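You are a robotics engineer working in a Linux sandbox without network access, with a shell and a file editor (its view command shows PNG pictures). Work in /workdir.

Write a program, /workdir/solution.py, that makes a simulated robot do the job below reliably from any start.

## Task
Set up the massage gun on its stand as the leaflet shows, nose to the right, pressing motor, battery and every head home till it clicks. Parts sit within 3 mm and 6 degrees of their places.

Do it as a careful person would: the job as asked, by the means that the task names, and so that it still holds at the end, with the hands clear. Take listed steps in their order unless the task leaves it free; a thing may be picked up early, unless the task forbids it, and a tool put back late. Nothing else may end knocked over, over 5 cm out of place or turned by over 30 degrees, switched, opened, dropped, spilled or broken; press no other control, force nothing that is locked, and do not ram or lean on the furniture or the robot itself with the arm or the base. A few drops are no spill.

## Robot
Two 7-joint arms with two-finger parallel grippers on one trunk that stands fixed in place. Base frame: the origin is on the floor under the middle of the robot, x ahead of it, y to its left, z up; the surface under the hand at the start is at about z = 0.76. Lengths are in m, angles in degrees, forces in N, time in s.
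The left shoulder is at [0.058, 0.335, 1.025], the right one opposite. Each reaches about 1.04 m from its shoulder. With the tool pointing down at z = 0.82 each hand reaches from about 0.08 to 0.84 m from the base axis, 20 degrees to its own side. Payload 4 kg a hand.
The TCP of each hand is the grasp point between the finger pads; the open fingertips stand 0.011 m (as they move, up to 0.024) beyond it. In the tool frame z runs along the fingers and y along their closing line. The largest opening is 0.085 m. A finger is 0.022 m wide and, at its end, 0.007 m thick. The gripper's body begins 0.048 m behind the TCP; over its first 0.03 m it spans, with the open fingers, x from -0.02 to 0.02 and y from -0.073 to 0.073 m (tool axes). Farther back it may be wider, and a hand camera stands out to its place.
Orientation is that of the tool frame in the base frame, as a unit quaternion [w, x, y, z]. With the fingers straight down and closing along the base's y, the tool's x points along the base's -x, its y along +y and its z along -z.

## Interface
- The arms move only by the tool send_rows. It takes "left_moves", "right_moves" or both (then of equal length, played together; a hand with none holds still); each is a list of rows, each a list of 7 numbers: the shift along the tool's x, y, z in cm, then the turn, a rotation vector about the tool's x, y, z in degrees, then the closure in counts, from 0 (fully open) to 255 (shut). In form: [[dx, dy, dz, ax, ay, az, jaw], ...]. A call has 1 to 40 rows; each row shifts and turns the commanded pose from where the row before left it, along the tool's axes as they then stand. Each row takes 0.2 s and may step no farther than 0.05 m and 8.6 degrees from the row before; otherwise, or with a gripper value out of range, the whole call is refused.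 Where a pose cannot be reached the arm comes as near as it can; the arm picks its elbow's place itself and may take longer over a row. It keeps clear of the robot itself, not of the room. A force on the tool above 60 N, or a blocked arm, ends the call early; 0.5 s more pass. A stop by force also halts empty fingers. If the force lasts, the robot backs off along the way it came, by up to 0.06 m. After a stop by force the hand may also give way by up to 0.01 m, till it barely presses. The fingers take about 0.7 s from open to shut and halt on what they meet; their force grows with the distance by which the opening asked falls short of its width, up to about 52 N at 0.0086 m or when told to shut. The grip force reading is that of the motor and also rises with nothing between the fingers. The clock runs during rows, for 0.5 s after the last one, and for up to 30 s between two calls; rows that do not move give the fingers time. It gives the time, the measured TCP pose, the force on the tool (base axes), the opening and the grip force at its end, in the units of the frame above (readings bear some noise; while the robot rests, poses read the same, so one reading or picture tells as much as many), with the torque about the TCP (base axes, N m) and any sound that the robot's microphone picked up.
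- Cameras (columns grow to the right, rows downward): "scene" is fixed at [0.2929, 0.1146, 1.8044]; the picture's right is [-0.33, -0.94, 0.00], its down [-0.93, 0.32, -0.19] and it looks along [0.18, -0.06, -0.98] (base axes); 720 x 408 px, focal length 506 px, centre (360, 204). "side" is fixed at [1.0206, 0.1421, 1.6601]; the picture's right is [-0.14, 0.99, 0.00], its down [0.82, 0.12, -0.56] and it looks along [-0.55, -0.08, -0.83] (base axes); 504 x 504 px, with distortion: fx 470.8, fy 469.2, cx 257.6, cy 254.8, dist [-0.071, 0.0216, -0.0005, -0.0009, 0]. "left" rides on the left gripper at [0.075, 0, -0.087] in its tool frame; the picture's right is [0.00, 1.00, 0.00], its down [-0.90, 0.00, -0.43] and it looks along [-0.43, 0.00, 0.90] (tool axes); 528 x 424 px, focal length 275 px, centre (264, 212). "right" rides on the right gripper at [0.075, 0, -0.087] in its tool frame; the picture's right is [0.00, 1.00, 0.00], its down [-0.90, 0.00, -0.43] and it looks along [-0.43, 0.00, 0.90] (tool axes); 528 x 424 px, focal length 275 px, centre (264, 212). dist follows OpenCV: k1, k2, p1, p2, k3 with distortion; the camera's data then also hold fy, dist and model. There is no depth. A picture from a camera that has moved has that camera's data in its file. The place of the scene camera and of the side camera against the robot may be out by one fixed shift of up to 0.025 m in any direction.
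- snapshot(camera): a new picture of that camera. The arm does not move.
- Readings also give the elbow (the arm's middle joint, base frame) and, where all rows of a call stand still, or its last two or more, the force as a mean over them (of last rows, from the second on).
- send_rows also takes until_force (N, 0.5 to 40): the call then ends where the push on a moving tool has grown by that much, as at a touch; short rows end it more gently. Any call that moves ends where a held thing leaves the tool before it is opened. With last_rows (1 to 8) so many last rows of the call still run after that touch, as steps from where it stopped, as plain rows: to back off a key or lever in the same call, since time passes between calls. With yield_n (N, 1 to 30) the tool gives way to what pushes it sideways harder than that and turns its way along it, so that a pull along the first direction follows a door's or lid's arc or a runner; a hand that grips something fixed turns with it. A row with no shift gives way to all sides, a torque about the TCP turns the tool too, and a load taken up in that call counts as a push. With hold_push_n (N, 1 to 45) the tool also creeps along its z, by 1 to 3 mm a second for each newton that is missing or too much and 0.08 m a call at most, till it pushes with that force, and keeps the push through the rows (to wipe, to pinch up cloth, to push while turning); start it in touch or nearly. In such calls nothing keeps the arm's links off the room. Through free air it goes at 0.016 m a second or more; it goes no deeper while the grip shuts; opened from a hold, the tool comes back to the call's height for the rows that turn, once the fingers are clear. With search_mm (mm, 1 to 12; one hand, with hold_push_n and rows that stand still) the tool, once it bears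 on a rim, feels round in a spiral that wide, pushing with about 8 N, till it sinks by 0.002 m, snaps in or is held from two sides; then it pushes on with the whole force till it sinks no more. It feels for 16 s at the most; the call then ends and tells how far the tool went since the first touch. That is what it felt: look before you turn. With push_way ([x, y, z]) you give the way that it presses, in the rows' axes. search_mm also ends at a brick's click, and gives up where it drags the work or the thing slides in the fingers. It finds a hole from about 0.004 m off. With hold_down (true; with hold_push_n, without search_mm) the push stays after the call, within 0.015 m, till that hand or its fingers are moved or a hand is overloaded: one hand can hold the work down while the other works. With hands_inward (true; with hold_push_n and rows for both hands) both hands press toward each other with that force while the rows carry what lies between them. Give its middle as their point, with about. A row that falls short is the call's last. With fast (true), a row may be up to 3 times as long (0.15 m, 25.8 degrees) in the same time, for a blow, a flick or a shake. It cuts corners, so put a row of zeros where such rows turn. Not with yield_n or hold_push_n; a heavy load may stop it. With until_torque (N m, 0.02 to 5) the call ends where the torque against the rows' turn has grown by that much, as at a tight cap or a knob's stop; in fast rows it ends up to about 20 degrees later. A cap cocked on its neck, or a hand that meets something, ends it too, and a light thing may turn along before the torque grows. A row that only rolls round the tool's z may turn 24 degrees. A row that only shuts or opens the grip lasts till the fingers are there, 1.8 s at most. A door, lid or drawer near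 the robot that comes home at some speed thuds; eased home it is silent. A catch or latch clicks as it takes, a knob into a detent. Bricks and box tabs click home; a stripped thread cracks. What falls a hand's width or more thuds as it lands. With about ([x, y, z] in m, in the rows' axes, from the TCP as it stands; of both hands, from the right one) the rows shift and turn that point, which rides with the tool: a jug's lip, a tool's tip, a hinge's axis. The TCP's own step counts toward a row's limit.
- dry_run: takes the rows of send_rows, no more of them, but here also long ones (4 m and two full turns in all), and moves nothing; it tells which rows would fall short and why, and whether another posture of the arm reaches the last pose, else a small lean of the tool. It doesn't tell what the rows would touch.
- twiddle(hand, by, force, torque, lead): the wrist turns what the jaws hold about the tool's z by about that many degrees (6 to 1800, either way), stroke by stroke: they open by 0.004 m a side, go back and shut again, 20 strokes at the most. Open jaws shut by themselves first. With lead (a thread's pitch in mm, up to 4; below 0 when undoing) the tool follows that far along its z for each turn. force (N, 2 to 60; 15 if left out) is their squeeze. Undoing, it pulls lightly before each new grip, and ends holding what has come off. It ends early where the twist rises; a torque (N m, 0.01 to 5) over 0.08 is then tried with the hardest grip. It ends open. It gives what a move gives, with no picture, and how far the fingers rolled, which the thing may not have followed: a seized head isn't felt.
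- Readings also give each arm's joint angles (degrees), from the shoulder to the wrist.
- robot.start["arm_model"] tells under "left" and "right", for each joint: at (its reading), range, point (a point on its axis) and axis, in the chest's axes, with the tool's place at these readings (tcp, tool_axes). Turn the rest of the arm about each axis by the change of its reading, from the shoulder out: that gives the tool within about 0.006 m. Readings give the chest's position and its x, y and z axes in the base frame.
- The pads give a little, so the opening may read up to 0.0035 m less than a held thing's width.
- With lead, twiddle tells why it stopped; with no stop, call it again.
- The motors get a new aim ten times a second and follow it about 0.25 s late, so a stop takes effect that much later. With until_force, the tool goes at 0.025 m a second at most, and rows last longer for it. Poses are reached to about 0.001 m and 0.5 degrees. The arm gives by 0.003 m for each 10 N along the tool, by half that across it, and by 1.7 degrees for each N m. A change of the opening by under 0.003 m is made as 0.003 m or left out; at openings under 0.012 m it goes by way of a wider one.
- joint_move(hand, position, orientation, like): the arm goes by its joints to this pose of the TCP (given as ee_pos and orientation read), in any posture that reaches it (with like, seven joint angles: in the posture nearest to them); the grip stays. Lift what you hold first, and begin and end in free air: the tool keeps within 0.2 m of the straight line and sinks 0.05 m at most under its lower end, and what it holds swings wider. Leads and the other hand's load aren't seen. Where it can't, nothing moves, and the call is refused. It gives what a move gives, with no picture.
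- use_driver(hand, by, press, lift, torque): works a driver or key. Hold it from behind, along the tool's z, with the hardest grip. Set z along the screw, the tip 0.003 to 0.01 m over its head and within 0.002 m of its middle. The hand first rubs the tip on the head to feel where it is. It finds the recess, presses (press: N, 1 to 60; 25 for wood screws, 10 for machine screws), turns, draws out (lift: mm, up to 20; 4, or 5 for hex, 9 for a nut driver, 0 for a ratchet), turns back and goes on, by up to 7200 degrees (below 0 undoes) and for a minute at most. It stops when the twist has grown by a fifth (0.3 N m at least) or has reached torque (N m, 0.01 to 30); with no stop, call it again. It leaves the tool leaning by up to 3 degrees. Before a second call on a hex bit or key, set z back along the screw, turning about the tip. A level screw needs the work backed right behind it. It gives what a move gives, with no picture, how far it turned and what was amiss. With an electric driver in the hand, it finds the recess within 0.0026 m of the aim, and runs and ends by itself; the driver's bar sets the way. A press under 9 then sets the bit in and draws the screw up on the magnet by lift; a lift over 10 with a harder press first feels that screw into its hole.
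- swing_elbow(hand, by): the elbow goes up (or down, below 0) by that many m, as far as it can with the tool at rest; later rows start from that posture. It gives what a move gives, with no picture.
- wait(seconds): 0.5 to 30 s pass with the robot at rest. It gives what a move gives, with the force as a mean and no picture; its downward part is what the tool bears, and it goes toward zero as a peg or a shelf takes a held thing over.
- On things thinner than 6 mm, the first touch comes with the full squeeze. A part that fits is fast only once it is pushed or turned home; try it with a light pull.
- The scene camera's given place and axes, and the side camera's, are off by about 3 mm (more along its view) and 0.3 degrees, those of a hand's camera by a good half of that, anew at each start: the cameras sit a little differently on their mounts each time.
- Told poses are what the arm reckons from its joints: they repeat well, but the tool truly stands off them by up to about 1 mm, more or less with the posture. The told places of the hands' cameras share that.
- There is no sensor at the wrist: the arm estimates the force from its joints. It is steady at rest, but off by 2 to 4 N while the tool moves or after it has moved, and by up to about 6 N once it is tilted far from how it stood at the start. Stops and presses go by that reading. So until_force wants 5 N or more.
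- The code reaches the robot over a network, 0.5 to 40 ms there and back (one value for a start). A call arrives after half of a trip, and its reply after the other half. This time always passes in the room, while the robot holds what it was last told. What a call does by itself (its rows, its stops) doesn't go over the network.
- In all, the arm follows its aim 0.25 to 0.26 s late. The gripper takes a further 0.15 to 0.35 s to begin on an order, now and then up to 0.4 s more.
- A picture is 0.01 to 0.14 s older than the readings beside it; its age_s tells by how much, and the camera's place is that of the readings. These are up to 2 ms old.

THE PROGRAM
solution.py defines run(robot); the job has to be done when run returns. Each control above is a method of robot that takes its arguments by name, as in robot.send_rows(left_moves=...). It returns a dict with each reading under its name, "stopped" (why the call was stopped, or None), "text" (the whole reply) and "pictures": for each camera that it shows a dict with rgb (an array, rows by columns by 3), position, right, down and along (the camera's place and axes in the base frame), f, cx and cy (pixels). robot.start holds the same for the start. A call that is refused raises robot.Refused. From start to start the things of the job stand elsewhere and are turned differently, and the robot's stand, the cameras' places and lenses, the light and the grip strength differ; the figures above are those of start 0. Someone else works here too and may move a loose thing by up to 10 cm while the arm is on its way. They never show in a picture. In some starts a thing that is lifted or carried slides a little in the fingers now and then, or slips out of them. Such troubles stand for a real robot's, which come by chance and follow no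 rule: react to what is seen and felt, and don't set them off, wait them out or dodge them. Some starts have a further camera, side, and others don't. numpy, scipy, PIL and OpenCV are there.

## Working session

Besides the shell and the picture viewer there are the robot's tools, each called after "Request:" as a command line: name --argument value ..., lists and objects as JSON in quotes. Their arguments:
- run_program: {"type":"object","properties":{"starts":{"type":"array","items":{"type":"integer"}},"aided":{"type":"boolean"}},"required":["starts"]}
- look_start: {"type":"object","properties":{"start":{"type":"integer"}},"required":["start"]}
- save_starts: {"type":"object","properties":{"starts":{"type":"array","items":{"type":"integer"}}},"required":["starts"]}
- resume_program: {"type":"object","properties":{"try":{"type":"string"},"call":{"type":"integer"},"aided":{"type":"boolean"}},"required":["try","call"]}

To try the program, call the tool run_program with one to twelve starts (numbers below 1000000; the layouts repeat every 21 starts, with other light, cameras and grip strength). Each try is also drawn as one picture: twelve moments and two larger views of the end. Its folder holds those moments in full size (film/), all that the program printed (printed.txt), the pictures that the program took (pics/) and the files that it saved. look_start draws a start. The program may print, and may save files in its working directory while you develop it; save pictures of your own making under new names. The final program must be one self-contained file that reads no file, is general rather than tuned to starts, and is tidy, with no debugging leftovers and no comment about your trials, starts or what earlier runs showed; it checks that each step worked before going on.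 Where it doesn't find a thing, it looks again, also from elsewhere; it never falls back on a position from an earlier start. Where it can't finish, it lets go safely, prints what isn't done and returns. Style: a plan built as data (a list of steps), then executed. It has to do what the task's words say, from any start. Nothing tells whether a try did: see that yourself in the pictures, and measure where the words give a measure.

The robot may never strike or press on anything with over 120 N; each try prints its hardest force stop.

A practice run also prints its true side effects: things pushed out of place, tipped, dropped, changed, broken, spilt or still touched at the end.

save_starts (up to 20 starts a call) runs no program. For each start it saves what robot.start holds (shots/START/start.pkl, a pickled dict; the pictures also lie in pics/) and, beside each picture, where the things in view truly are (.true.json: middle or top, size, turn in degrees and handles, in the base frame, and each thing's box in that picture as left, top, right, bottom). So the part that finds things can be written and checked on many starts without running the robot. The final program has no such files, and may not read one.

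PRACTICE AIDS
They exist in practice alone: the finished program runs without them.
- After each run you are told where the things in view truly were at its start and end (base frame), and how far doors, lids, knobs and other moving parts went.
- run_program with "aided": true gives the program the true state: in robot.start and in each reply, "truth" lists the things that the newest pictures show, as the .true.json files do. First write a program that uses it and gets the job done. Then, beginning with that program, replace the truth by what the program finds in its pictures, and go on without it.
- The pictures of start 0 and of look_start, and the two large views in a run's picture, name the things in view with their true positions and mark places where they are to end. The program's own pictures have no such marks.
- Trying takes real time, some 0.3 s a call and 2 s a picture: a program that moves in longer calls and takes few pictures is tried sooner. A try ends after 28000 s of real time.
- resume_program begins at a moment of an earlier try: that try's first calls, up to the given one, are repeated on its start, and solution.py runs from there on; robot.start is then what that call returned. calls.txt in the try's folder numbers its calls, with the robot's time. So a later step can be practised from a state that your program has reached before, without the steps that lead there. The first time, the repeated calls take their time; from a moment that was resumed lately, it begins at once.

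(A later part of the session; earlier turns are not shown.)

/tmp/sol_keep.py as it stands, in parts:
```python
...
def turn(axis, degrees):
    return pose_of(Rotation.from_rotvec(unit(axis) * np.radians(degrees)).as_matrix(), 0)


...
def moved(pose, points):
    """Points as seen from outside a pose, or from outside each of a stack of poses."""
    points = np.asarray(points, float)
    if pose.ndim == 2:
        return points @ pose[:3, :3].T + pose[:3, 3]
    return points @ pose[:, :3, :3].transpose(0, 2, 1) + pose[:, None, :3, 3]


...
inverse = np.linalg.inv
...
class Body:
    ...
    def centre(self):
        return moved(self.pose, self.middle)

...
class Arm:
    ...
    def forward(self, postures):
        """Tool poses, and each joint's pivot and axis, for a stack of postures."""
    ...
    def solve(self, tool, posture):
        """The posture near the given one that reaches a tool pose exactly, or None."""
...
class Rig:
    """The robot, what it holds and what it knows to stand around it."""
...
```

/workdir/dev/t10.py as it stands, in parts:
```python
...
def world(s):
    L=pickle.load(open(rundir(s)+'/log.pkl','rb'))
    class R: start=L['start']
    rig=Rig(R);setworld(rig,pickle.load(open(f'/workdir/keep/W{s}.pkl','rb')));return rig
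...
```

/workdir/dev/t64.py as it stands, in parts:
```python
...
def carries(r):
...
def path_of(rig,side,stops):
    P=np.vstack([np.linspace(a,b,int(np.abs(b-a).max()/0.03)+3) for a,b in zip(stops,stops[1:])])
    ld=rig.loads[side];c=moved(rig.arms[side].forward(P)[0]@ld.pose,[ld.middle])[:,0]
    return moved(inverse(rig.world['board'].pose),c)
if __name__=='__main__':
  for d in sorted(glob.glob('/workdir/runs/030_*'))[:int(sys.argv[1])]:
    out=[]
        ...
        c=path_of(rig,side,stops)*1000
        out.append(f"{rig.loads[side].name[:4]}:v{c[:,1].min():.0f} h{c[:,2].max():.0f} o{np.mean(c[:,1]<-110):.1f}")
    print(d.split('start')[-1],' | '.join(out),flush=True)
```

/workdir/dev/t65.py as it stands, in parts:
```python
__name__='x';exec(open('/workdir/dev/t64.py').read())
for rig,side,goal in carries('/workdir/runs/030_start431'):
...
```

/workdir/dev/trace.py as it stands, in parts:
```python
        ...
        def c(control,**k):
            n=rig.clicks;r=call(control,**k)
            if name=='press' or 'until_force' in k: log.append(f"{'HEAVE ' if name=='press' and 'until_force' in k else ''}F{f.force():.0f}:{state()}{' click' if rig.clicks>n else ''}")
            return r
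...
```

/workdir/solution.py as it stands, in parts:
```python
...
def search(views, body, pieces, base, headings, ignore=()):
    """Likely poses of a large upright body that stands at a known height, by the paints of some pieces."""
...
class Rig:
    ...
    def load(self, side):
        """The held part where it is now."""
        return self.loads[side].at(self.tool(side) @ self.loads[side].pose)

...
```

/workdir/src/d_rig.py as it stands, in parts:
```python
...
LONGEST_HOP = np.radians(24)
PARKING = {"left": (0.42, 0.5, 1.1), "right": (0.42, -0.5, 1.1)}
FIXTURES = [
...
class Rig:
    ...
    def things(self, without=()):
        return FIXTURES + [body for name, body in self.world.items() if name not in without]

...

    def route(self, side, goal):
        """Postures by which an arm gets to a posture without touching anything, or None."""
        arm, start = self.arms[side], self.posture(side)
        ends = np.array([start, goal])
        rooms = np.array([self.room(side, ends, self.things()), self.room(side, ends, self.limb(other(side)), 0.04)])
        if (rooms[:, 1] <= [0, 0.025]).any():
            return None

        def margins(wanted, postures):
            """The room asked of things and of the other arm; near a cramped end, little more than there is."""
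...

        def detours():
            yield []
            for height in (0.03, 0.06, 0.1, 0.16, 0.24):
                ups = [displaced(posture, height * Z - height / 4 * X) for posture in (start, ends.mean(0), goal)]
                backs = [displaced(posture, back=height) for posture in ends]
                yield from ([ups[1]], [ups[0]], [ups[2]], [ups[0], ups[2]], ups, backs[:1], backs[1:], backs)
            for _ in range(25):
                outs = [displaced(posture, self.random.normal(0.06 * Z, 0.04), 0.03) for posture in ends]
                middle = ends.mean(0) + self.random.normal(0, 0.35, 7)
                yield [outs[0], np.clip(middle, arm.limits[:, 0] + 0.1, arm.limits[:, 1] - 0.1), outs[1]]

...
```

Request:
run_program --starts '[1050,1051,1053,1054,1055,1056,1057,1058]' --aided true

```text
start 1050: the program ran to its end; ended at 2944 s after 1657 calls; force stops 0; side effects: none; picture: runs/039_start1050/film.png
truly, at the start (base frame, m): gun stand middle [0.552, 0.041, 0.79], turned -91.0 degrees; gun handle middle [0.496, -0.168, 0.836], turned -91.0 degrees; gun motor middle [0.502, 0.301, 0.819], turned -91.0 degrees; spare battery middle [0.652, -0.242, 0.793], turned 103.0 degrees; flat head middle [0.61, -0.186, 0.789], turned -60.0 degrees; bullet head middle [0.573, -0.249, 0.817], turned -1.0 degrees; fork head middle [0.529, -0.255, 0.785], turned -1.0 degrees; wedge head middle [0.58, 0.331, 0.814], turned -1.0 degrees; thumb head middle [0.654, 0.25, 0.814], turned -1.0 degrees; cushion head middle [0.579, 0.251, 0.812], turned -1.0 degrees; ball head middle [0.655, 0.33, 0.818], turned -1.0 degrees; grey latch tongue middle [0.723, -0.124, 0.904], turned to 0.0 degrees (shut 0.0, open 20.0); A-marked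 box front latch middle [0.733, -0.124, 0.911], turned to 165.0 degrees (shut 0.0, open 165.0); red gym shorts middle [0.602, 0.516, 0.79], its own corners (two of the hem, then the upper outer ends) [[0.558, 0.403, 0.785], [0.531, 0.518, 0.761], [0.678, 0.552, 0.762], [0.578, 0.382, 0.767]], the middle of its top edge [0.725, 0.481, 0.776], 19% lying open; drying board middle [0.576, 0.041, 0.779], turned -91.0 degrees; massage gun leaflet middle [0.853, 0.249, 0.893], turned -86.0 degrees
truly, at the end (base frame, m): gun stand middle [0.552, 0.042, 0.79], turned -91.0 degrees; gun handle middle [0.589, 0.082, 0.842], turned -111.0 degrees; gun motor middle [0.589, 0.079, 0.925], turned -91.0 degrees; spare battery middle [0.587, -0.064, 0.816], turned -91.0 degrees; flat head middle [0.521, 0.168, 0.816], turned 58.0 degrees; bullet head middle [0.519, 0.117, 0.826], turned 119.0 degrees; fork head middle [0.519, 0.067, 0.824], turned -91.0 degrees; wedge head middle [0.518, 0.017, 0.822], turned 89.0 degrees; thumb head middle [0.663, 0.103, 0.786], turned -19.0 degrees; cushion head middle [0.78, -0.029, 0.778], turned 103.0 degrees; ball head middle [0.586, -0.019, 0.932], turned -2.0 degrees; red gym shorts middle [0.602, 0.516, 0.79], its own corners (two of the hem, then the upper outer ends) [[0.558, 0.403, 0.785], [0.531, 0.518, 0.761], [0.678, 0.552, 0.762], [0.578, 0.382, 0.767]], the middle of its top edge [0.725, 0.481, 0.776], 19% lying open
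truly, parts that move: grey latch tongue turns from 0 (shut) to 20 (open) degrees: 0 at the start, 0 to 0 on the way, 0 at the end; A-marked box front latch turns from 0 (shut) to 165 (open) degrees: 165 at the start, 165 to 165 on the way, 165 at the end; kitchen scale tare button slides from 0 (shut) to 2 (open) mm: -0 at the start, -0 to -0 on the way, -0 at the end; A-marked box rear latch turns from 0 (shut) to 165 (open) degrees: 165 at the start, 165 to 165 on the way, 165 at the end; collar grip turns from 0 (shut) to 40 (open) degrees: -0 at the start, -0 to -0 on the way, -0 at the end
Not done: install the thumb (no grasp gets at the thumb).
Not done: install the cushion (no grasp gets at the cushion).
Not done: check the set (out of place: thumb, cushion).

start 1051: the program ran to its end; ended at 2760 s after 1563 calls; force stops 0; side effects: gun fork on the floor; picture: runs/039_start1051/film.png
truly, at the start (base frame, m): gun stand middle [0.608, -0.027, 0.79], turned -89.0 degrees; gun handle middle [0.709, -0.334, 0.836], turned 80.0 degrees; gun motor middle [0.549, 0.23, 0.819], turned -89.0 degrees; spare battery middle [0.776, -0.328, 0.786], turned -32.0 degrees; flat head middle [0.6, -0.225, 0.788], turned -117.0 degrees; bullet head middle [0.64, -0.317, 0.817], turned 1.0 degrees; fork head middle [0.519, -0.254, 0.782], turned -79.0 degrees; wedge head middle [0.626, 0.263, 0.814], turned 1.0 degrees; thumb head middle [0.703, 0.185, 0.814], turned 1.0 degrees; cushion head middle [0.628, 0.183, 0.812], turned 1.0 degrees; ball head middle [0.701, 0.265, 0.818], turned 1.0 degrees; grey latch tongue middle [0.773, -0.173, 0.904], turned to 0.0 degrees (shut 0.0, open 20.0); A-marked box front latch middle [0.783, -0.173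, 0.911], turned to 165.0 degrees (shut 0.0, open 165.0); drying board middle [0.633, -0.027, 0.779], turned -89.0 degrees
truly, at the end (base frame, m): gun stand middle [0.609, -0.027, 0.79], turned -89.0 degrees; gun handle middle [0.697, -0.537, 0.781], turned -77.0 degrees; gun motor middle [0.549, 0.23, 0.819], turned -89.0 degrees; spare battery middle [0.647, -0.132, 0.816], turned -109.0 degrees; flat head middle [0.647, -0.199, 0.788], turned 124.0 degrees; bullet head middle [0.573, 0.047, 0.825], turned -160.0 degrees; fork head middle [0.279, -0.201, 0.011], turned 116.0 degrees; wedge head middle [0.575, -0.053, 0.822], turned -89.0 degrees; thumb head middle [0.577, -0.103, 0.822], turned 91.0 degrees; cushion head middle [0.578, -0.153, 0.82], turned -147.0 degrees; ball head middle [0.701, 0.265, 0.818], turned 1.0 degrees; red gym shorts middle [0.652, 0.466, 0.79], its own corners (two of the hem, then the upper outer ends) [[0.608, 0.354, 0.785], [0.581, 0.468, 0.761], [0.728, 0.502, 0.762], [0.628, 0.332, 0.767]], the middle of its top edge [0.775, 0.432, 0.776], 19% lying open
truly, parts that move: grey latch tongue turns from 0 (shut) to 20 (open) degrees: 0 at the start, 0 to 0 on the way, 0 at the end; A-marked box front latch turns from 0 (shut) to 165 (open) degrees: 165 at the start, 165 to 165 on the way, 165 at the end; kitchen scale tare button slides from 0 (shut) to 2 (open) mm: -0 at the start, -0 to -0 on the way, -0 at the end; grey latch tongue turns from 0 (shut) to 20 (open) degrees: 0 at the start, 0 to 0 on the way, 0 at the end; grey latch tongue turns from 0 (shut) to 20 (open) degrees: 0 at the start, 0 to 0 on the way, 0 at the end; collar grip turns from 0 (shut) to 40 (open) degrees: -0 at the start, -0 to -0 on the way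, -0 at the end
Not done: install the handle (given up).
Not done: install the motor (given up).
Not done: install the ball (given up).
Not done: install the fork (given up).
Not done: install the flat (it took too many moves).
Not done: check the set (out of place: handle, motor, ball, flat, fork).

start 1053: the program ran to its end; ended at 2783 s after 1619 calls; force stops 0; side effects: gun flat on the floor; gun thumb on the floor; picture: runs/039_start1053/film.png
truly, at the start (base frame, m): gun stand middle [0.618, -0.117, 0.79], turned -90.0 degrees; gun handle middle [0.544, -0.325, 0.836], turned 0.0 degrees; gun motor middle [0.564, 0.142, 0.819], turned -90.0 degrees; spare battery middle [0.717, -0.379, 0.793], turned 135.0 degrees; flat head middle [0.593, -0.355, 0.788], turned -143.0 degrees; bullet head middle [0.696, -0.527, 0.772], turned -84.0 degrees; fork head middle [0.522, -0.445, 0.777], turned 29.0 degrees; wedge head middle [0.641, 0.173, 0.814], turned 0.0 degrees; thumb head middle [0.717, 0.094, 0.814], turned 0.0 degrees; cushion head middle [0.642, 0.093, 0.812], turned 0.0 degrees; ball head middle [0.716, 0.174, 0.818], turned 0.0 degrees; grey latch tongue middle [0.773, -0.274, 0.904], turned to 0.0 degrees (shut 0.0, open 20.0); A-marked box front latch middle [0.783, -0.274, 0.911], turned to 165.0 degrees (shut 0.0, open 165.0); drying board middle [0.643, -0.117, 0.779], turned -90.0 degrees; red gym shorts middle [0.652, 0.366, 0.79], its own corners (two of the hem, then the upper outer ends) [[0.608, 0.253, 0.785], [0.581, 0.368, 0.761], [0.728, 0.402, 0.762], [0.628, 0.232, 0.767]], the middle of its top edge [0.775, 0.331, 0.776], 19% lying open
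truly, at the end (base frame, m): gun stand middle [0.619, -0.117, 0.79], turned -90.0 degrees; gun handle middle [0.655, -0.076, 0.842], turned 26.0 degrees; gun motor middle [0.655, -0.079, 0.925], turned -89.0 degrees; spare battery middle [0.655, -0.221, 0.816], turned 48.0 degrees; flat head middle [0.408, -0.061, 0.015], turned 121.0 degrees; bullet head middle [0.584, -0.042, 0.825], turned -166.0 degrees; fork head middle [0.584, -0.092, 0.824], turned 90.0 degrees; wedge head middle [0.585, -0.142, 0.822], turned 89.0 degrees; thumb head middle [0.138, -0.692, 0.012], turned 69.0 degrees; cushion head middle [0.585, -0.242, 0.82], turned 167.0 degrees; ball head middle [0.656, -0.176, 0.932], turned 180.0 degrees; red gym shorts middle [0.652, 0.366, 0.79], its own corners (two of the hem, then the upper outer ends) [[0.608, 0.253, 0.785], [0.581, 0.368, 0.761], [0.728, 0.402, 0.762], [0.628, 0.232, 0.767]], the middle of its top edge [0.775, 0.331, 0.776], 19% lying open
truly, parts that move: grey latch tongue turns from 0 (shut) to 20 (open) degrees: 0 at the start, 0 to 0 on the way, 0 at the end; A-marked box front latch turns from 0 (shut) to 165 (open) degrees: 165 at the start, 165 to 165 on the way, 165 at the end; kitchen scale tare button slides from 0 (shut) to 2 (open) mm: -0 at the start, -0 to -0 on the way, -0 at the end; collar grip turns from 0 (shut) to 40 (open) degrees: -0 at the start, -0 to -0 on the way, -0 at the end; collar grip turns from 0 (shut) to 40 (open) degrees: -0 at the start, -0 to -0 on the way, -0 at the end; collar grip turns from 0 (shut) to 40 (open) degrees: -0 at the start, -0 to -0 on the way, -0 at the end; grey strap end turns from 0 (shut) to 33 (open) degrees: -0 at the start, -0 to -0 on the way, -0 at the end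; A-marked box lid handle slides from 0 (shut) to 22 (open) mm: -0 at the start, -0 to -0 on the way, -0 at the end
Not done: install the thumb (given up).
Not done: install the flat (given up).
Not done: check the set (out of place: flat, thumb).

start 1054: the program ran to its end; ended at 1822 s after 1152 calls; force stops 0; side effects: gun motor on the floor; gun wedge on the floor; gun cushion on the floor; picture: runs/039_start1054/film.png
truly, at the start (base frame, m): gun stand middle [0.61, -0.052, 0.79], turned -88.0 degrees; gun handle middle [0.544, -0.278, 0.836], turned -92.0 degrees; gun motor middle [0.546, 0.205, 0.819], turned -88.0 degrees; spare battery middle [0.874, -0.32, 0.779], turned -170.0 degrees; flat head middle [0.644, -0.261, 0.808], turned 2.0 degrees; bullet head middle [0.7, -0.272, 0.786], turned 48.0 degrees; fork head middle [0.567, -0.344, 0.815], turned 2.0 degrees; wedge head middle [0.623, 0.239, 0.814], turned 2.0 degrees; thumb head middle [0.701, 0.162, 0.814], turned 2.0 degrees; cushion head middle [0.626, 0.159, 0.812], turned 2.0 degrees; ball head middle [0.697, 0.242, 0.818], turned 2.0 degrees; grey latch tongue middle [0.77, -0.204, 0.904], turned to 0.0 degrees (shut 0.0, open 20.0); A-marked box front latch middle [0.779, -0.203, 0.911], turned to 165.0 degrees (shut 0.0, open 165.0); drying board middle [0.635, -0.051, 0.779], turned -88.0 degrees
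truly, at the end (base frame, m): gun stand middle [0.61, -0.052, 0.79], turned -88.0 degrees; gun handle middle [0.645, -0.011, 0.842], turned -71.0 degrees; gun motor middle [0.439, -0.135, 0.025], turned 165.0 degrees; spare battery middle [0.651, -0.155, 0.816], turned 141.0 degrees; flat head middle [0.571, 0.072, 0.816], turned -141.0 degrees; bullet head middle [0.574, 0.022, 0.825], turned 92.0 degrees; fork head middle [0.575, -0.028, 0.823], turned 93.0 degrees; wedge head middle [0.128, 0.369, 0.012], turned 122.0 degrees; thumb head middle [0.58, -0.128, 0.822], turned -81.0 degrees; cushion head middle [0.288, 0.039, 0.018], turned 90.0 degrees; ball head middle [0.698, 0.242, 0.818], turned 2.0 degrees; red gym shorts middle [0.652, 0.466, 0.79], its own corners (two of the hem, then the upper outer ends) [[0.608, 0.353, 0.785], [0.581, 0.468, 0.761], [0.728, 0.502, 0.762], [0.628, 0.332, 0.767]], the middle of its top edge [0.775, 0.431, 0.776], 19% lying open
truly, parts that move: grey latch tongue turns from 0 (shut) to 20 (open) degrees: 0 at the start, 0 to 0 on the way, 0 at the end; A-marked box front latch turns from 0 (shut) to 165 (open) degrees: 165 at the start, 165 to 165 on the way, 165 at the end; kitchen scale tare button slides from 0 (shut) to 2 (open) mm: -0 at the start, -0 to -0 on the way, -0 at the end; grey latch tongue turns from 0 (shut) to 20 (open) degrees: 0 at the start, 0 to 0 on the way, 0 at the end; grey latch tongue turns from 0 (shut) to 20 (open) degrees: 0 at the start, 0 to 0 on the way, 0 at the end; collar grip turns from 0 (shut) to 40 (open) degrees: -0 at the start, -0 to -0 on the way, -0 at the end; collar grip turns from 0 (shut) to 40 (open) degrees: -0 at the start, -0 to -0 on the way, -0 at the end; collar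 grip turns from 0 (shut) to 40 (open) degrees: -0 at the start, -0 to -0 on the way, -0 at the end
Not done: install the motor (given up).
Not done: install the ball (given up).
Not done: install the wedge (given up).
Not done: install the cushion (given up).
Not done: check the set (out of place: motor, ball, wedge, cushion).

start 1055: the program ran to its end; ended at 3004 s after 1512 calls; force stops 1, the hardest at 60 N; side effects: gun handle on the floor; gun fork on the floor; picture: runs/039_start1055/film.png
truly, at the start (base frame, m): gun stand middle [0.62, -0.015, 0.79], turned -90.0 degrees; gun handle middle [0.545, -0.211, 0.836], turned 38.0 degrees; gun motor middle [0.567, 0.244, 0.819], turned -90.0 degrees; spare battery middle [0.737, -0.273, 0.793], turned 88.0 degrees; flat head middle [0.686, -0.206, 0.789], turned 100.0 degrees; bullet head middle [0.645, -0.305, 0.817], turned 0.0 degrees; fork head middle [0.521, -0.286, 0.778], turned -21.0 degrees; wedge head middle [0.645, 0.275, 0.814], turned 0.0 degrees; thumb head middle [0.72, 0.195, 0.814], turned 0.0 degrees; cushion head middle [0.645, 0.195, 0.812], turned 0.0 degrees; ball head middle [0.72, 0.275, 0.818], turned 0.0 degrees; red gym shorts middle [0.652, 0.466, 0.79], its own corners (two of the hem, then the upper outer ends) [[0.608, 0.353, 0.785], [0.581, 0.468, 0.761], [0.728, 0.502, 0.762], [0.628, 0.332, 0.767]], the middle of its top edge [0.775, 0.431, 0.776], 19% lying open; grey latch tongue middle [0.773, -0.174, 0.904], turned to 0.0 degrees (shut 0.0, open 20.0); A-marked box front latch middle [0.783, -0.174, 0.911], turned to 165.0 degrees (shut 0.0, open 165.0); drying board middle [0.645, -0.015, 0.779], turned -90.0 degrees; massage gun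 leaflet middle [0.903, 0.215, 0.893], turned -94.0 degrees
truly, at the end (base frame, m): gun stand middle [0.62, -0.015, 0.79], turned -90.0 degrees; gun handle middle [-0.201, -0.458, 0.021], turned 18.0 degrees; gun motor middle [0.567, 0.244, 0.819], turned -90.0 degrees; spare battery middle [0.656, -0.12, 0.816], turned 3.0 degrees; flat head middle [0.787, -0.172, 0.775], turned -63.0 degrees; bullet head middle [0.587, 0.06, 0.825], turned 129.0 degrees; fork head middle [0.062, 0.435, 0.011], turned -177.0 degrees; wedge head middle [0.73, 0.097, 0.791], turned 166.0 degrees; thumb head middle [0.587, -0.09, 0.822], turned -96.0 degrees; cushion head middle [0.586, -0.14, 0.82], turned -162.0 degrees; ball head middle [0.72, 0.275, 0.818], turned 0.0 degrees; red gym shorts middle [0.652, 0.466, 0.79], its own corners (two of the hem, then the upper outer ends) [[0.608, 0.353, 0.785], [0.581, 0.468, 0.761], [0.728, 0.502, 0.762], [0.628, 0.332, 0.767]], the middle of its top edge [0.775, 0.431, 0.776], 19% lying open
truly, parts that move: grey latch tongue turns from 0 (shut) to 20 (open) degrees: 0 at the start, 0 to 0 on the way, 0 at the end; A-marked box front latch turns from 0 (shut) to 165 (open) degrees: 165 at the start, 164.8 to 165 on the way, 164.8 at the end; kitchen scale tare button slides from 0 (shut) to 2 (open) mm: -0 at the start, -0 to -0 on the way, -0 at the end
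Not done: install the handle (given up).
Not done: install the motor (given up).
Not done: install the ball (given up).
Not done: install the fork (given up).
Not done: install the wedge (no grasp gets at the wedge).
Not done: install the flat (no grasp gets at the flat).
Not done: check the set (out of place: handle, motor, ball, flat, fork, wedge).

start 1056: the program ran to its end; ended at 4912 s after 2074 calls; force stops 0; side effects: none; picture: runs/039_start1056/film.png
truly, at the start (base frame, m): gun stand middle [0.658, -0.06, 0.79], turned -89.0 degrees; gun handle middle [0.616, -0.296, 0.836], turned -90.0 degrees; gun motor middle [0.598, 0.197, 0.819], turned -89.0 degrees; spare battery middle [0.81, -0.379, 0.79], turned -20.0 degrees; flat head middle [0.732, -0.263, 0.789], turned -35.0 degrees; bullet head middle [0.738, -0.312, 0.786], turned 136.0 degrees; fork head middle [0.647, -0.356, 0.785], turned 7.0 degrees; wedge head middle [0.675, 0.23, 0.814], turned 1.0 degrees; thumb head middle [0.752, 0.152, 0.814], turned 1.0 degrees; cushion head middle [0.677, 0.15, 0.812], turned 1.0 degrees; ball head middle [0.75, 0.232, 0.818], turned 1.0 degrees; red gym shorts middle [0.702, 0.416, 0.79], its own corners (two of the hem, then the upper outer ends) [[0.658, 0.303, 0.785], [0.631, 0.418, 0.761], [0.778, 0.452, 0.762], [0.678, 0.282, 0.767]], the middle of its top edge [0.825, 0.381, 0.776], 19% lying open; drying board middle [0.683, -0.06, 0.779], turned -89.0 degrees; grey latch tongue middle [0.823, -0.224, 0.904], turned to 0.0 degrees (shut 0.0, open 20.0)
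truly, at the end (base frame, m): gun stand middle [0.658, -0.06, 0.79], turned -89.0 degrees; gun handle middle [0.693, -0.019, 0.842], turned -141.0 degrees; gun motor middle [0.838, -0.031, 0.785], turned -89.0 degrees; spare battery middle [0.697, -0.164, 0.816], turned 123.0 degrees; flat head middle [0.621, 0.064, 0.816], turned 71.0 degrees; bullet head middle [0.622, 0.014, 0.825], turned 25.0 degrees; fork head middle [0.624, -0.036, 0.824], turned 92.0 degrees; wedge head middle [0.625, -0.086, 0.822], turned 91.0 degrees; thumb head middle [0.802, 0.287, 0.772], turned 37.0 degrees; cushion head middle [0.628, -0.186, 0.82], turned -19.0 degrees; ball head middle [0.75, 0.232, 0.818], turned 1.0 degrees; red gym shorts middle [0.702, 0.416, 0.79], its own corners (two of the hem, then the upper outer ends) [[0.658, 0.303, 0.785], [0.631, 0.418, 0.761], [0.778, 0.452, 0.762], [0.678, 0.282, 0.767]], the middle of its top edge [0.825, 0.381, 0.776], 19% lying open
truly, parts that move: grey latch tongue turns from 0 (shut) to 20 (open) degrees: 0 at the start, 0 to 0 on the way, 0 at the end; kitchen scale tare button slides from 0 (shut) to 2 (open) mm: -0 at the start, -0 to -0 on the way, -0 at the end; A-marked box front latch turns from 0 (shut) to 165 (open) degrees: 165 at the start, 165 to 165 on the way, 165 at the end; grey latch tongue turns from 0 (shut) to 20 (open) degrees: 0 at the start, 0 to 0 on the way, 0 at the end; grey latch tongue turns from 0 (shut) to 20 (open) degrees: 0 at the start, 0 to 0 on the way, 0 at the end; collar grip turns from 0 (shut) to 40 (open) degrees: -0 at the start, -0 to -0 on the way, -0 at the end; collar grip turns from 0 (shut) to 40 (open) degrees: -0 at the start, -0 to -0 on the way, -0 at the end; collar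 grip turns from 0 (shut) to 40 (open) degrees: -0 at the start, -0 to -0 on the way, -0 at the end
Not done: install the motor (it took too many moves).
Not done: install the ball (the motor is nowhere to be seen).
Not done: install the thumb (no grasp gets at the thumb).
Not done: check the set (out of place: motor, ball, thumb).

start 1057: the program ran to its end; ended at 2720 s after 1490 calls; force stops 0; side effects: gun cushion on the floor; picture: runs/039_start1057/film.png
truly, at the start (base frame, m): gun stand middle [0.57, -0.065, 0.79], turned -90.0 degrees; gun handle middle [0.517, -0.275, 0.836], turned -90.0 degrees; gun motor middle [0.517, 0.194, 0.819], turned -90.0 degrees; spare battery middle [0.755, -0.388, 0.779], turned -23.0 degrees; flat head middle [0.595, -0.275, 0.808], turned 0.0 degrees; bullet head middle [0.595, -0.355, 0.817], turned 0.0 degrees; fork head middle [0.473, -0.398, 0.777], turned -167.0 degrees; wedge head middle [0.595, 0.225, 0.814], turned 0.0 degrees; thumb head middle [0.67, 0.145, 0.814], turned 0.0 degrees; cushion head middle [0.595, 0.145, 0.812], turned 0.0 degrees; ball head middle [0.67, 0.225, 0.818], turned 0.0 degrees; grey latch tongue middle [0.723, -0.224, 0.904], turned to 0.0 degrees (shut 0.0, open 20.0); A-marked box front latch middle [0.733, -0.224, 0.911], turned to 165.0 degrees (shut 0.0, open 165.0); drying board middle [0.595, -0.065, 0.779], turned -90.0 degrees; massage gun leaflet middle [0.823, 0.129, 0.893], turned -90.0 degrees; red gym shorts middle [0.602, 0.416, 0.79], its own corners (two of the hem, then the upper outer ends) [[0.558, 0.303, 0.785], [0.531, 0.418, 0.761], [0.678, 0.452, 0.762], [0.578, 0.282, 0.767]], the middle of its top edge [0.725, 0.381, 0.776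], 19% lying open
truly, at the end (base frame, m): gun stand middle [0.57, -0.065, 0.79], turned -90.0 degrees; gun handle middle [0.607, -0.025, 0.842], turned -63.0 degrees; gun motor middle [0.607, -0.028, 0.925], turned -83.0 degrees; spare battery middle [0.606, -0.17, 0.816], turned -107.0 degrees; flat head middle [0.536, 0.06, 0.816], turned -14.0 degrees; bullet head middle [0.536, 0.01, 0.825], turned 145.0 degrees; fork head middle [0.536, -0.04, 0.824], turned 90.0 degrees; wedge head middle [0.684, 0.075, 0.791], turned 27.0 degrees; thumb head middle [0.718, -0.05, 0.773], turned -165.0 degrees; cushion head middle [0.014, -0.369, 0.018], turned -63.0 degrees; ball head middle [0.619, -0.124, 0.932], turned 7.0 degrees; red gym shorts middle [0.602, 0.416, 0.79], its own corners (two of the hem, then the upper outer ends) [[0.558, 0.303, 0.785], [0.531, 0.418, 0.761], [0.678, 0.452, 0.762], [0.578, 0.282, 0.767]], the middle of its top edge [0.725, 0.381, 0.776], 19% lying open
truly, parts that move: grey latch tongue turns from 0 (shut) to 20 (open) degrees: 0 at the start, 0 to 0 on the way, 0 at the end; A-marked box front latch turns from 0 (shut) to 165 (open) degrees: 165 at the start, 165 to 165 on the way, 165 at the end; kitchen scale tare button slides from 0 (shut) to 2 (open) mm: -0 at the start, -0 to -0 on the way, -0 at the end; A-marked box rear latch turns from 0 (shut) to 165 (open) degrees: 165 at the start, 165 to 165 on the way, 165 at the end; grey latch tongue turns from 0 (shut) to 20 (open) degrees: 0 at the start, 0 to 0 on the way, 0 at the end; grey latch tongue turns from 0 (shut) to 20 (open) degrees: 0 at the start, 0 to 0 on the way, 0 at the end; collar grip turns from 0 (shut) to 40 (open) degrees: -0 at the start, -0 to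 -0 on the way, -0 at the end; collar grip turns from 0 (shut) to 40 (open) degrees: -0 at the start, -0 to -0 on the way, -0 at the end
Not done: install the wedge (no grasp gets at the wedge).
Not done: install the thumb (no grasp gets at the thumb).
Not done: install the cushion (given up).
Not done: check the set (out of place: wedge, thumb, cushion).

start 1058: the program ran to its end; ended at 2283 s after 1184 calls; force stops 0; side effects: gun thumb on the floor; picture: runs/039_start1058/film.png
truly, at the start (base frame, m): gun stand middle [0.666, 0.035, 0.79], turned -88.0 degrees; gun handle middle [0.595, -0.164, 0.836], turned -159.0 degrees; gun motor middle [0.606, 0.292, 0.819], turned -88.0 degrees; spare battery middle [0.917, -0.296, 0.779], turned 175.0 degrees; flat head middle [0.752, -0.157, 0.789], turned -5.0 degrees; bullet head middle [0.61, -0.396, 0.772], turned 68.0 degrees; fork head middle [0.619, -0.257, 0.815], turned 2.0 degrees; wedge head middle [0.683, 0.325, 0.814], turned 2.0 degrees; thumb head middle [0.76, 0.247, 0.814], turned 2.0 degrees; cushion head middle [0.685, 0.245, 0.812], turned 2.0 degrees; ball head middle [0.758, 0.327, 0.818], turned 2.0 degrees; grey latch tongue middle [0.823, -0.124, 0.904], turned to 0.0 degrees (shut 0.0, open 20.0)
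truly, at the end (base frame, m): gun stand middle [0.667, 0.035, 0.79], turned -88.0 degrees; gun handle middle [0.702, 0.076, 0.842], turned -126.0 degrees; gun motor middle [0.702, 0.073, 0.925], turned -88.0 degrees; spare battery middle [0.706, -0.069, 0.816], turned -100.0 degrees; flat head middle [0.63, 0.159, 0.816], turned -74.0 degrees; bullet head middle [0.631, 0.109, 0.825], turned -85.0 degrees; fork head middle [0.632, 0.059, 0.823], turned -89.0 degrees; wedge head middle [0.843, -0.016, 0.772], turned -24.0 degrees; thumb head middle [0.347, -0.062, 0.012], turned -77.0 degrees; cushion head middle [0.637, -0.091, 0.82], turned -45.0 degrees; ball head middle [0.706, -0.024, 0.932], turned 2.0 degrees; red gym shorts middle [0.702, 0.516, 0.79], its own corners (two of the hem, then the upper outer ends) [[0.658, 0.403, 0.785], [0.631, 0.518, 0.761], [0.778, 0.552, 0.762], [0.678, 0.382, 0.767]], the middle of its top edge [0.825, 0.481, 0.776], 19% lying open
truly, parts that move: grey latch tongue turns from 0 (shut) to 20 (open) degrees: 0 at the start, 0 to 0 on the way, 0 at the end; A-marked box front latch turns from 0 (shut) to 165 (open) degrees: 165 at the start, 165 to 165 on the way, 165 at the end; kitchen scale tare button slides from 0 (shut) to 2 (open) mm: -0 at the start, -0 to -0 on the way, -0 at the end; collar grip turns from 0 (shut) to 40 (open) degrees: -0 at the start, -0 to -0 on the way, -0 at the end; collar grip turns from 0 (shut) to 40 (open) degrees: -0 at the start, -0 to -0 on the way, -0 at the end; collar grip turns from 0 (shut) to 40 (open) degrees: -0 at the start, -0 to -0 on the way, -0 at the end; collar grip turns from 0 (shut) to 40 (open) degrees: -0 at the start, -0 to -0 on the way, -0 at the end
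Not done: install the wedge (no grasp gets at the wedge).
Not done: install the thumb (given up).
Not done: check the set (out of place: wedge, thumb).
```

```bash
cd /workdir; cp keep/clean_038.py solution.py; cat > dev/drops.py <<'E'
# drops.py RUN... : outcome of each practice drop
import sys,glob,re,pickle,numpy as np
rows=[]
for r in sys.argv[1:]:
  for d in sorted(glob.glob(f'/workdir/runs/{r}_start*')):
    N=open(d+'/notes.txt').read();P=open(d+'/printed.txt').read();L=pickle.load(open(d+'/log.pkl','rb'));B=L['worlds'][-1]['world']['board']
    TN={'battery':'spare battery','handle':'gun handle','motor':'gun motor'}
    for m in re.finditer(r'DROP (\w+) (\w+) (\S+) (\S+) (\S+) -> (\S+) (\S+) (\S+)',N):
        n=m[1];t=L['truth'][TN.get(n,n+' head')];e=(np.linalg.inv(B)@[*t['centre'],1])[:3]*1000
        bad=re.search(f'install the {n} \\((.*)\\)',P)
        rows.append((int(m[4]),f"{d.split('start')[1]} {n:8}{m[2]:6} u{m[3]:>5} v{m[4]:>5} h{m[5]:>4} -> {m[6]:>5}{m[7]:>5}{m[8]:>5}  "+(f"FAIL {e.round()} {bad[1][:22]}" if bad else 'ok')))
for _,s in sorted(rows): print(s)
E
python3 dev/drops.py 039
```

```text
1051 fork    route  u  222 v -139 h  92 ->   166 -358 -749  FAIL [ 166. -358. -749.] given up
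1053 fork    route  u  328 v -137 h 128 ->   370 -111   11  ok
1057 fork    route  u  321 v -117 h  78 ->   338 -121   16  ok
1055 handle  route  u  172 v  -86 h 143 ->   441 -846 -739  FAIL [ 441. -846. -739.] given up
1054 wedge   free   u -148 v  -75 h 110 ->  -442 -488 -748  FAIL [-442. -488. -748.] given up
1058 thumb   free   u   -4 v  -75 h 250 ->    88 -347 -748  FAIL [  88. -347. -748.] given up
1057 ball    free   u -156 v  -73 h 110 ->  -221  -86   31  ok
1054 thumb   free   u -140 v  -69 h 112 ->  -140  -66  110  ok
1057 flat    free   u  145 v  -69 h 110 ->   146  -69   74  ok
1058 cushion route  u  128 v  -68 h 170 ->   127  -69   78  ok
1051 cushion route  u  125 v  -65 h 147 ->   171  -22   53  ok
1054 motor   free   u  -56 v  -60 h 190 ->   -75  -54   71  FAIL [  75. -199. -735.] given up
1057 cushion free   u   -8 v  -56 h 219 ->   305 -581 -742  FAIL [ 305. -581. -742.] given up
1058 fork    free   u   95 v  -50 h 140 ->    31  -38   57  ok
1054 fork    route  u  100 v  -46 h 119 ->   101  -46   81  ok
1051 bullet  free   u  141 v  -44 h 140 ->   165  -12   26  ok
1050 bullet  free   u  211 v  -39 h 110 ->   178  -74   26  ok
1050 battery route  u  185 v  -37 h 190 ->   208  -41   33  ok
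1051 thumb   free   u   46 v  -37 h 140 ->    60  -59   58  ok
1054 bullet  free   u  278 v  -35 h 190 ->   287  -48   26  ok
1050 cushion free   u   67 v  -34 h 110 ->    67  192   18  FAIL [ 66. 204.  18.] no grasp gets at the c
1055 bullet  free   u   16 v  -26 h 110 ->    15  -26   83  ok
1051 flat    free   u  129 v  -25 h 140 ->   171   14   29  FAIL [174.  10.  28.] it took too many moves
1053 cushion free   u  -79 v  -22 h 229 ->  -103   13   64  ok
1053 flat    free   u   62 v  -20 h 310 ->   -58 -234 -745  FAIL [ -58. -234. -745.] given up
1053 ball    free   u -150 v  -16 h 110 ->  -170   24   32  ok
1057 bullet  route  u  291 v  -15 h 208 ->   295  -51   43  ok
1056 handle  route  u   84 v  -12 h 171 ->    20  -65   67  ok
1051 wedge   route  u -148 v   -6 h 136 ->  -148   -6   80  ok
1057 wedge   route  u -286 v   -6 h 146 ->  -277   41   32  FAIL [-139.   89.   32.] no grasp gets at the w
1054 cushion free   u  -38 v   -5 h 280 ->  -105 -342 -742  FAIL [-105. -342. -742.] given up
1058 flat    free   u   58 v   -5 h 109 ->    54   -1   61  ok
1053 thumb   free   u  -68 v    5 h 261 ->   571 -510 -748  FAIL [ 571. -510. -748.] given up
1055 battery free   u  224 v    5 h 140 ->   265  -30   53  ok
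1055 cushion free   u  -18 v    9 h 110 ->   -11  145   18  ok
1051 handle  free   u  308 v   14 h 110 ->   513   51   21  FAIL [513.  51.  21.] given up
1057 thumb   free   u  -48 v   18 h 260 ->   -27  107   26  FAIL [-14. 123.  14.] no grasp gets at the t
1050 wedge   free   u  -67 v   20 h 260 ->   -80  143   12  ok
1058 wedge   free   u  -49 v   32 h 231 ->    55  150   12  FAIL [ 55. 150.  12.] no grasp gets at the w
1056 bullet  route  u  261 v   33 h 182 ->   325  173   12  ok
1053 battery free   u  199 v   36 h 221 ->   161   82   33  ok
1050 fork    free   u   19 v   39 h 230 ->   -22  153   11  ok
1056 motor   free   u -140 v   40 h 140 ->  -149  141   32  FAIL [-25. 156.  26.] it took too many moves
1051 battery free   u  189 v   41 h 110 ->   194   58   33  ok
1054 flat    free   u  -44 v   43 h 200 ->    -1  175   15  ok
1050 flat    free   u  -28 v   46 h 230 ->    21  196   15  ok
1053 wedge   free   u -151 v   49 h 280 ->  -125  118   23  ok
1056 flat    free   u  139 v   50 h 141 ->    85  122   23  ok
1055 thumb   route  u -151 v   60 h 117 ->  -130  141   12  ok
1056 cushion free   u  -92 v   60 h 139 ->   -92   60   47  ok
1056 fork    free   u   20 v   60 h 110 ->   -12  107   31  ok
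1058 bullet  free   u  295 v   65 h 110 ->   292   96   26  ok
1056 wedge   free   u  -23 v   66 h 169 ->    51  135   14  ok
1050 ball    route  u -123 v   68 h 241 ->  -176  145   20  ok
1050 thumb   free   u  -12 v   72 h 201 ->   -10   72   48  FAIL [-65.  85.  26.] no grasp gets at the t
1055 wedge   free   u -196 v   72 h 220 ->   -95   70   31  FAIL [-112.   85.   31.] no grasp gets at the w
```

```bash
cd /workdir; export OMP_NUM_THREADS=1
cp -r src src_bak9; python3 - <<'E'
p='src/d_rig.py';s=open(p).read()
def rep(a,b):
    global s
    assert s.count(a)==1,(s.count(a),a);s=s.replace(a,b)
rep('''    def route(self, side, goal):
''','''    def low_ways(self, side, start, goal):
        """Stops between two postures that keep a load low and well in over the board, the lowest first."""
        arm, middle, board = self.arms[side], self.loads[side].centre(), self.world["board"].pose
        shares = np.linspace(0, 1, int(np.abs(goal - start).max() / LONGEST_HOP) + 4)[:, None]
        postures = start + shares * (goal - start)
        tools = arm.forward(postures)[0]
        first, last = moved(inverse(board) @ tools[[0, -1]], [middle])[:, 0]
        for rise, pace, lean, depth in itertools.product(RISES, PACES, LEANS, (0.1, LANE)):
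            track = first + shares ** pace * (last - first)
            track[1:-1, 1] = np.clip(track[1:-1, 1], LANE, depth)
            track[:, 2] = max(first[2], last[2]) + rise
            attitudes = tools.copy()
            attitudes[1:-1] = turn(Y, -lean) @ tools[1:-1]
            attitudes[:, :3, 3] += moved(board, track) - moved(attitudes, [middle])[:, 0]
            yield list(map(arm.solve, attitudes, postures))

    def route(self, side, goal):
''')
rep('''        def detours():
            yield []
''','''        def detours():
            if side in self.loads:
                yield from self.low_ways(side, start, goal)
            yield []
''')
rep('''PARKING = {''','''# A load is carried no nearer to the board's front than this lane; the rest are ways to get it past things.
LANE, RISES, PACES, LEANS = -0.052, (0.01, 0.035, 0.06, 0.1), (1, 3), (0, 20, 40)
PARKING = {''')
open(p,'w').write(s)
E
python3 - <<'E'
s=open('/workdir/dev/t64.py').read()
s=s.replace('''o{np.mean(c[:,1]<-110):.1f}")''','''n{sum(int(np.abs(b-a).max()/LONGEST_HOP)+1 for a,b in zip(stops,stops[1:]))} {t:.0f}s")''')
open('/workdir/dev/t64.py','w').write(s)
E
time python3 dev/t64.py 12
```

```text
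1301 batt:v10 h134 n11 0s | hand:v-70 h154 n7 0s | moto:v-79 h236 n5 0s | ball:v-52 h208 n8 0s | fork:v-63 h136 n9 0s | wedg:v-59 h159 n8 1s | thum:v-85 h376 n8 2s | cush:v-59 h224 n7 1s | bull:v-59 h186 n6 1s | flat:v-99 h432 n10 2s
1724 batt:v-19 h154 n8 1s | hand:v-78 h177 n6 0s | moto:v-78 h236 n5 0s | ball:v-52 h232 n8 1s | fork:v-68 h269 n16 2s | wedg:v-75 h158 n7 1s | thum:v-83 h233 n11 2s | cush:v-92 h220 n6 1s | bull:v-100 h285 n4 2s | flat:v-92 h277 n4 1s
2143 batt:v12 h127 n9 0s | hand:v-52 h156 n8 0s | moto:v-78 h226 n1 1s | ball:v-52 h232 n8 1s | fork:v-134 h136 n10 0s | wedg:v-58 h157 n7 1s | thum:v-104 h236 n19 1s | cush:v-59 h180 n10 1s | bull:v-58 h162 n5 0s | flat:v-58 h182 n8 1s
3069 batt:v-60 h128 n10 0s | hand:v-101 h152 n6 0s | moto:v-78 h235 n5 0s | ball:v-53 h209 n8 0s | fork:v-125 h134 n10 0s | wedg:v-60 h161 n8 0s | thum:v-85 h235 n19 1s | cush:v-60 h223 n7 1s | bull:v-59 h193 n16 1s | flat:v-60 h154 n11 0s
4214 batt:v10 h156 n12 1s | hand:v-91 h153 n6 0s | moto:v-78 h225 n1 1s | ball:v11 h490 n8 2s | fork:v-58 h137 n10 0s | wedg:v-59 h161 n7 1s | thum:v-84 h384 n8 1s | cush:v-58 h222 n8 1s | bull:v-59 h161 n8 1s | flat:v-59 h180 n8 1s
430 batt:v8 h126 n8 0s | hand:v-98 h153 n5 0s | moto:v-78 h236 n6 0s | ball:v7 h197 n13 0s | fork:v-131 h135 n9 0s | wedg:v-52 h159 n8 1s | thum:v-58 h160 n10 0s | cush:v-62 h182 n6 1s | bull:v-52 h185 n8 1s | flat:v-56 h184 n19 1s
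431 batt:v8 h152 n9 0s | hand:v-80 h155 n7 0s | moto:v-80 h234 n5 0s | ball:v-53 h207 n8 0s | fork:v-82 h137 n9 0s | wedg:v-59 h157 n7 1s | thum:v-110 h191 n19 1s | cush:v-61 h225 n7 1s | bull:v-57 h162 n8 1s | flat:v-55 h217 n6 1s
5013 batt:v10 h126 n5 0s | hand:v-86 h153 n6 0s | moto:v-78 h236 n6 0s | ball:v-52 h214 n9 0s | fork:v-80 h133 n8 0s | wedg:v-58 h157 n6 1s | thum:v-59 h198 n10 1s | cush:v-59 h220 n6 1s | bull:v-59 h225 n8 1s | flat:v-58 h220 n7 1s
6120 batt:v11 h126 n8 0s | hand:v-102 h152 n5 0s | moto:v-78 h236 n7 0s | ball:v-84 h426 n9 1s | fork:v-110 h139 n17 0s | wedg:v-59 h158 n7 0s | thum:v-58 h203 n12 1s | cush:v-59 h222 n6 1s | bull:v-59 h160 n7 0s | flat:v-99 h308 n9 2s
7346 batt:v-54 h126 n9 0s | hand:v-52 h155 n7 0s | moto:v-79 h236 n7 0s | ball:v-52 h218 n9 1s | fork:v-121 h137 n16 0s | wedg:v-58 h159 n7 0s | thum:v-99 h320 n7 2s | cush:v-60 h222 n6 1s | bull:v-59 h160 n11 1s | flat:v-59 h217 n6 1s
871 batt:v7 h150 n8 0s | hand:v-98 h153 n5 0s | moto:v-78 h236 n6 0s | ball:v6 h184 n10 0s | fork:v-130 h137 n16 0s | wedg:v-52 h158 n8 1s | thum:v-59 h156 n13 1s | cush:v-65 h181 n6 1s | flat:v-52 h153 n11 1s | bull:v-56 h204 n16 1s
872 batt:v7 h150 n9 0s | hand:v-79 h153 n7 0s | moto:v-78 h235 n5 0s | ball:v-53 h207 n8 0s | fork:v-80 h137 n9 0s | wedg:v-59 h157 n7 1s | thum:v-132 h196 n17 1s | cush:v-62 h223 n7 1s | bull:v-54 h186 n6 1s | flat:v-52 h218 n6 1s
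real	1m30.044s
user	1m28.549s
sys	0m0.994s
```

```bash
cd /workdir; export OMP_NUM_THREADS=1; cat > dev/t66.py <<'E'
__name__='x';exec(open('/workdir/dev/t64.py').read())
import collections
def make(ups,RISES,PACES,LEANS,spacing,jump):
    def low_ways(self, side, start, goal):
        arm, middle, board = self.arms[side], self.loads[side].centre(), self.world["board"].pose
        first, last = moved(inverse(board) @ arm.forward(np.array([start,goal]))[0], [middle])[:, 0]
        count=int(max(np.abs(goal - start).max() / LONGEST_HOP,abs(last-first)[0]/spacing))+2
        shares = np.linspace(0, 1, count)
        if ups: shares=np.r_[0,shares,1]
        shares=shares[:,None];inner=slice(1,-1) if ups else slice(None)
        postures = start + shares * (goal - start)
        tools = arm.forward(postures)[0]
        for rise, pace, lean, depth in itertools.product(RISES, PACES, LEANS, (0.1, LANE)):
            track = first + pace(shares) * (last - first)
            track[inner, 1] = np.clip(track[inner, 1], LANE, depth)
            track[:, 2] = max(first[2], last[2]) + rise
            attitudes = tools.copy()
            attitudes[inner] = turn(Y, -lean) @ tools[inner]
            attitudes[:, :3, 3] += moved(board, track) - moved(attitudes, [middle])[:, 0]
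            stops=[start]
            for tool,step in zip(attitudes,np.diff(postures,axis=0,prepend=[start])):
                stops.append(arm.solve(tool,stops[-1]+step))
                if stops[-1] is None or np.abs(stops[-1]-stops[-2]).max()>jump: break
            else:
                self.last=(rise,PACES.index(pace),lean,depth)
                if np.abs(stops[-1]-goal).max()<jump: yield stops[1:]
        self.last=None
    return low_ways
lin=lambda s:s;late=lambda s:s**3;early=lambda s:1-(1-s)**3
V_={'a':(True,(0.01,0.035,0.06,0.1),[lin,late],(0,20,40),0.08,1.1),'b':(False,(0.01,0.035,0.06,0.1),[lin,late],(0,20,40),0.08,1.1),
    'c':(True,(0.01,0.035,0.06,0.1),[lin,late,early],(0,20,40),0.08,1.1),'d':(True,(0.01,0.035,0.06,0.1),[lin],(0,20,40),0.08,1.1)}
for key in sys.argv[1]:
  Rig.low_ways=make(*V_[key]);res=collections.defaultdict(list);T=0
  for d in sorted(glob.glob('/workdir/runs/030_*')):
    for rig,side,goal in carries(d):
        t=time.process_time();stops=rig.route(side,goal);T+=time.process_time()-t
        if stops is None: continue
        c=path_of(rig,side,stops)*1000;n=sum(int(np.abs(b-a).max()/LONGEST_HOP)+1 for a,b in zip(stops,stops[1:]))
        res[rig.loads[side].name].append(f"{c[:,2].max():.0f}{'*' if rig.last is None else ''}{'v' if c[:,1].min()<min(c[0,1],-65)-8 else ''}/{n}")
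  print(key,f'{T:.0f}s')
  for n,r in res.items(): print('  ',n[:4],*r)
E
(python3 dev/t66.py ab > /tmp/o1 &  python3 dev/t66.py cd > /tmp/o2; wait); cat /tmp/o1 /tmp/o2
```

```text
a 68s
   batt 133/11 155/10 134/9 130/11 157/11 126/9 153/14 126/6 126/9 127/9 150/9 154/14
   hand 153/8 177/7 155/11 152/8 153/7 153/8 154/8 154/8 177/10 155/10 178/10 152/8
   moto 237/9 236/10 226*/1 236/7 225*/1 236/7 235/7 236/7 237/7 236/7 236/7 236/7
   ball 208/11 233/11 234/11 211/11 490*/8 194/14 209/11 213/11 426*v/9 213/11 185/14 209/10
   fork 135/11 283*v/8 137/9 184/9 136/13 139/13 134/12 133/9 137/13 167/16 185/17 135/11
   wedg 183/8 222v/10 158/8 157/8 158/8 158/8 157/8 157/8 161/8 160/8 157/8 157/8
   thum 376*v/8 322*v/7 232v/17 230v/16 384*v/8 157/15 192v/16 196/12 188/9 235v/17 156/15 192v/16
   cush 181/11 282*v/5 180/12 180/11 181/11 182/10 181/11 180/11 181/11 181/11 181/10 180/11
   bull 186/9 285*v/4 162/9 190/16 163/11 185/11 160/9 226/9 160/9 186/11 235/18 186/9
   flat 432*v/10 277*v/4 221/12 179/13 181/11 396*v/9 177/11 176/11 308*v/9 176/11 182/14 177/11
b 48s
   batt 133/9 155/8 127/9 130/9 157/9 126/7 152/12 126/4 126/7 127/7 150/7 150/11
   hand 152/6 177/5 152/9 152/6 152/5 153/6 153/6 154/6 177/7 153/7 178/7 152/6
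   moto 236/6 236/7 237/6 236/6 225*/1 236/5 235/6 236/5 237/5 236/5 236/5 236/6
   ball 206/8 232/8 232/8 207/8 207/9 194/12 206/8 207/9 426*v/9 208/9 185/12 207/7
   fork 135/9 283*v/8 137/7 184/8 136/11 139/11 134/9 133/7 137/11 167/13 185/16 134/9
   wedg 182/6 222v/8 158/6 157/6 158/6 158/6 157/6 156/6 161/6 160/6 157/6 156/6
   thum 376*v/8 322*v/7 232v/14 230v/14 384*v/8 157/13 193v/14 183/9 184/9 235v/15 156/13 192v/14
   cush 181/9 282*v/5 180/10 180/8 181/9 182/8 181/8 180/8 181/8 181/8 181/8 180/8
   bull 186/7 285*v/4 162/7 186/13 161/9 163/11 160/7 225/9 160/7 186/9 167/15 185/7
   flat 432*v/10 277*v/4 221/10 179/11 176/8 160/16 177/8 176/8 308*v/9 176/8 181/11 177/8
c 82s
   batt 133/11 127/10 134/9 130/11 157/11 126/9 153/14 126/6 126/9 127/9 127/10 128/13
   hand 153/8 177/7 155/11 152/8 153/7 153/8 154/8 154/8 177/10 155/10 178/10 152/8
   moto 237/9 236/10 226*/1 236/7 225*/1 236/7 235/7 236/7 237/7 236/7 236/7 236/7
   ball 208/11 233/11 208/11 211/11 490*/8 194/14 209/11 213/11 426*v/9 213/11 185/14 209/10
   fork 135/11 283*v/8 137/9 184/9 136/13 139/13 134/12 133/9 137/13 167/16 136/14 135/11
   wedg 183/8 222v/10 158/8 157/8 158/8 158/8 157/8 157/8 161/8 160/8 157/8 157/8
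   thum 376*v/8 322*v/7 232v/17 230v/16 384*v/8 157/15 192v/16 196/12 188/9 235v/17 156/15 192v/16
   cush 181/11 282*v/5 180/12 180/11 181/11 182/10 181/11 180/11 181/11 181/11 181/10 180/11
   bull 186/9 285*v/4 162/9 190/16 163/11 137/12 160/9 226/9 137/12 186/11 167/18 186/9
   flat 432*v/10 277*v/4 179/9 179/13 181/11 396*v/9 177/11 176/11 223/16 176/11 182/14 177/11
d 37s
   batt 163/12 155/10 134/9 130/11 157/11 126/9 153/14 126/6 126/9 127/9 150/9 154/14
   hand 153/8 177/7 155/11 152/8 153/7 153/8 154/8 154/8 177/10 155/10 178/10 152/8
   moto 237/9 236/10 226*/1 236/7 225*/1 236/7 235/7 236/7 237/7 236/7 236/7 236/7
   ball 208/11 233/11 234/11 211/11 490*/8 194/14 209/11 213/11 426*v/9 213/11 185/14 209/10
   fork 135/11 283*v/8 137/9 184/9 136/13 226/12 134/12 133/9 185/16 167/16 185/17 135/11
   wedg 183/8 222v/10 182/8 183/8 184/8 158/8 157/8 182/8 183/8 183/8 157/8 157/8
   thum 376*v/8 322*v/7 329*v/7 300*v/7 384*v/8 157/15 237v/17 196/12 233/11 235v/17 156/15 236v/16
   cush 181/11 282*v/5 180/12 180/11 181/11 182/10 181/11 180/11 181/11 181/11 181/10 180/11
   bull 186/9 285*v/4 162/9 190/16 163/11 185/11 160/9 226/9 160/9 186/11 235/18 186/9
   flat 432*v/10 277*v/4 221/12 179/13 181/11 396*v/9 177/11 176/11 308*v/9 176/11 182/14 177/11
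```

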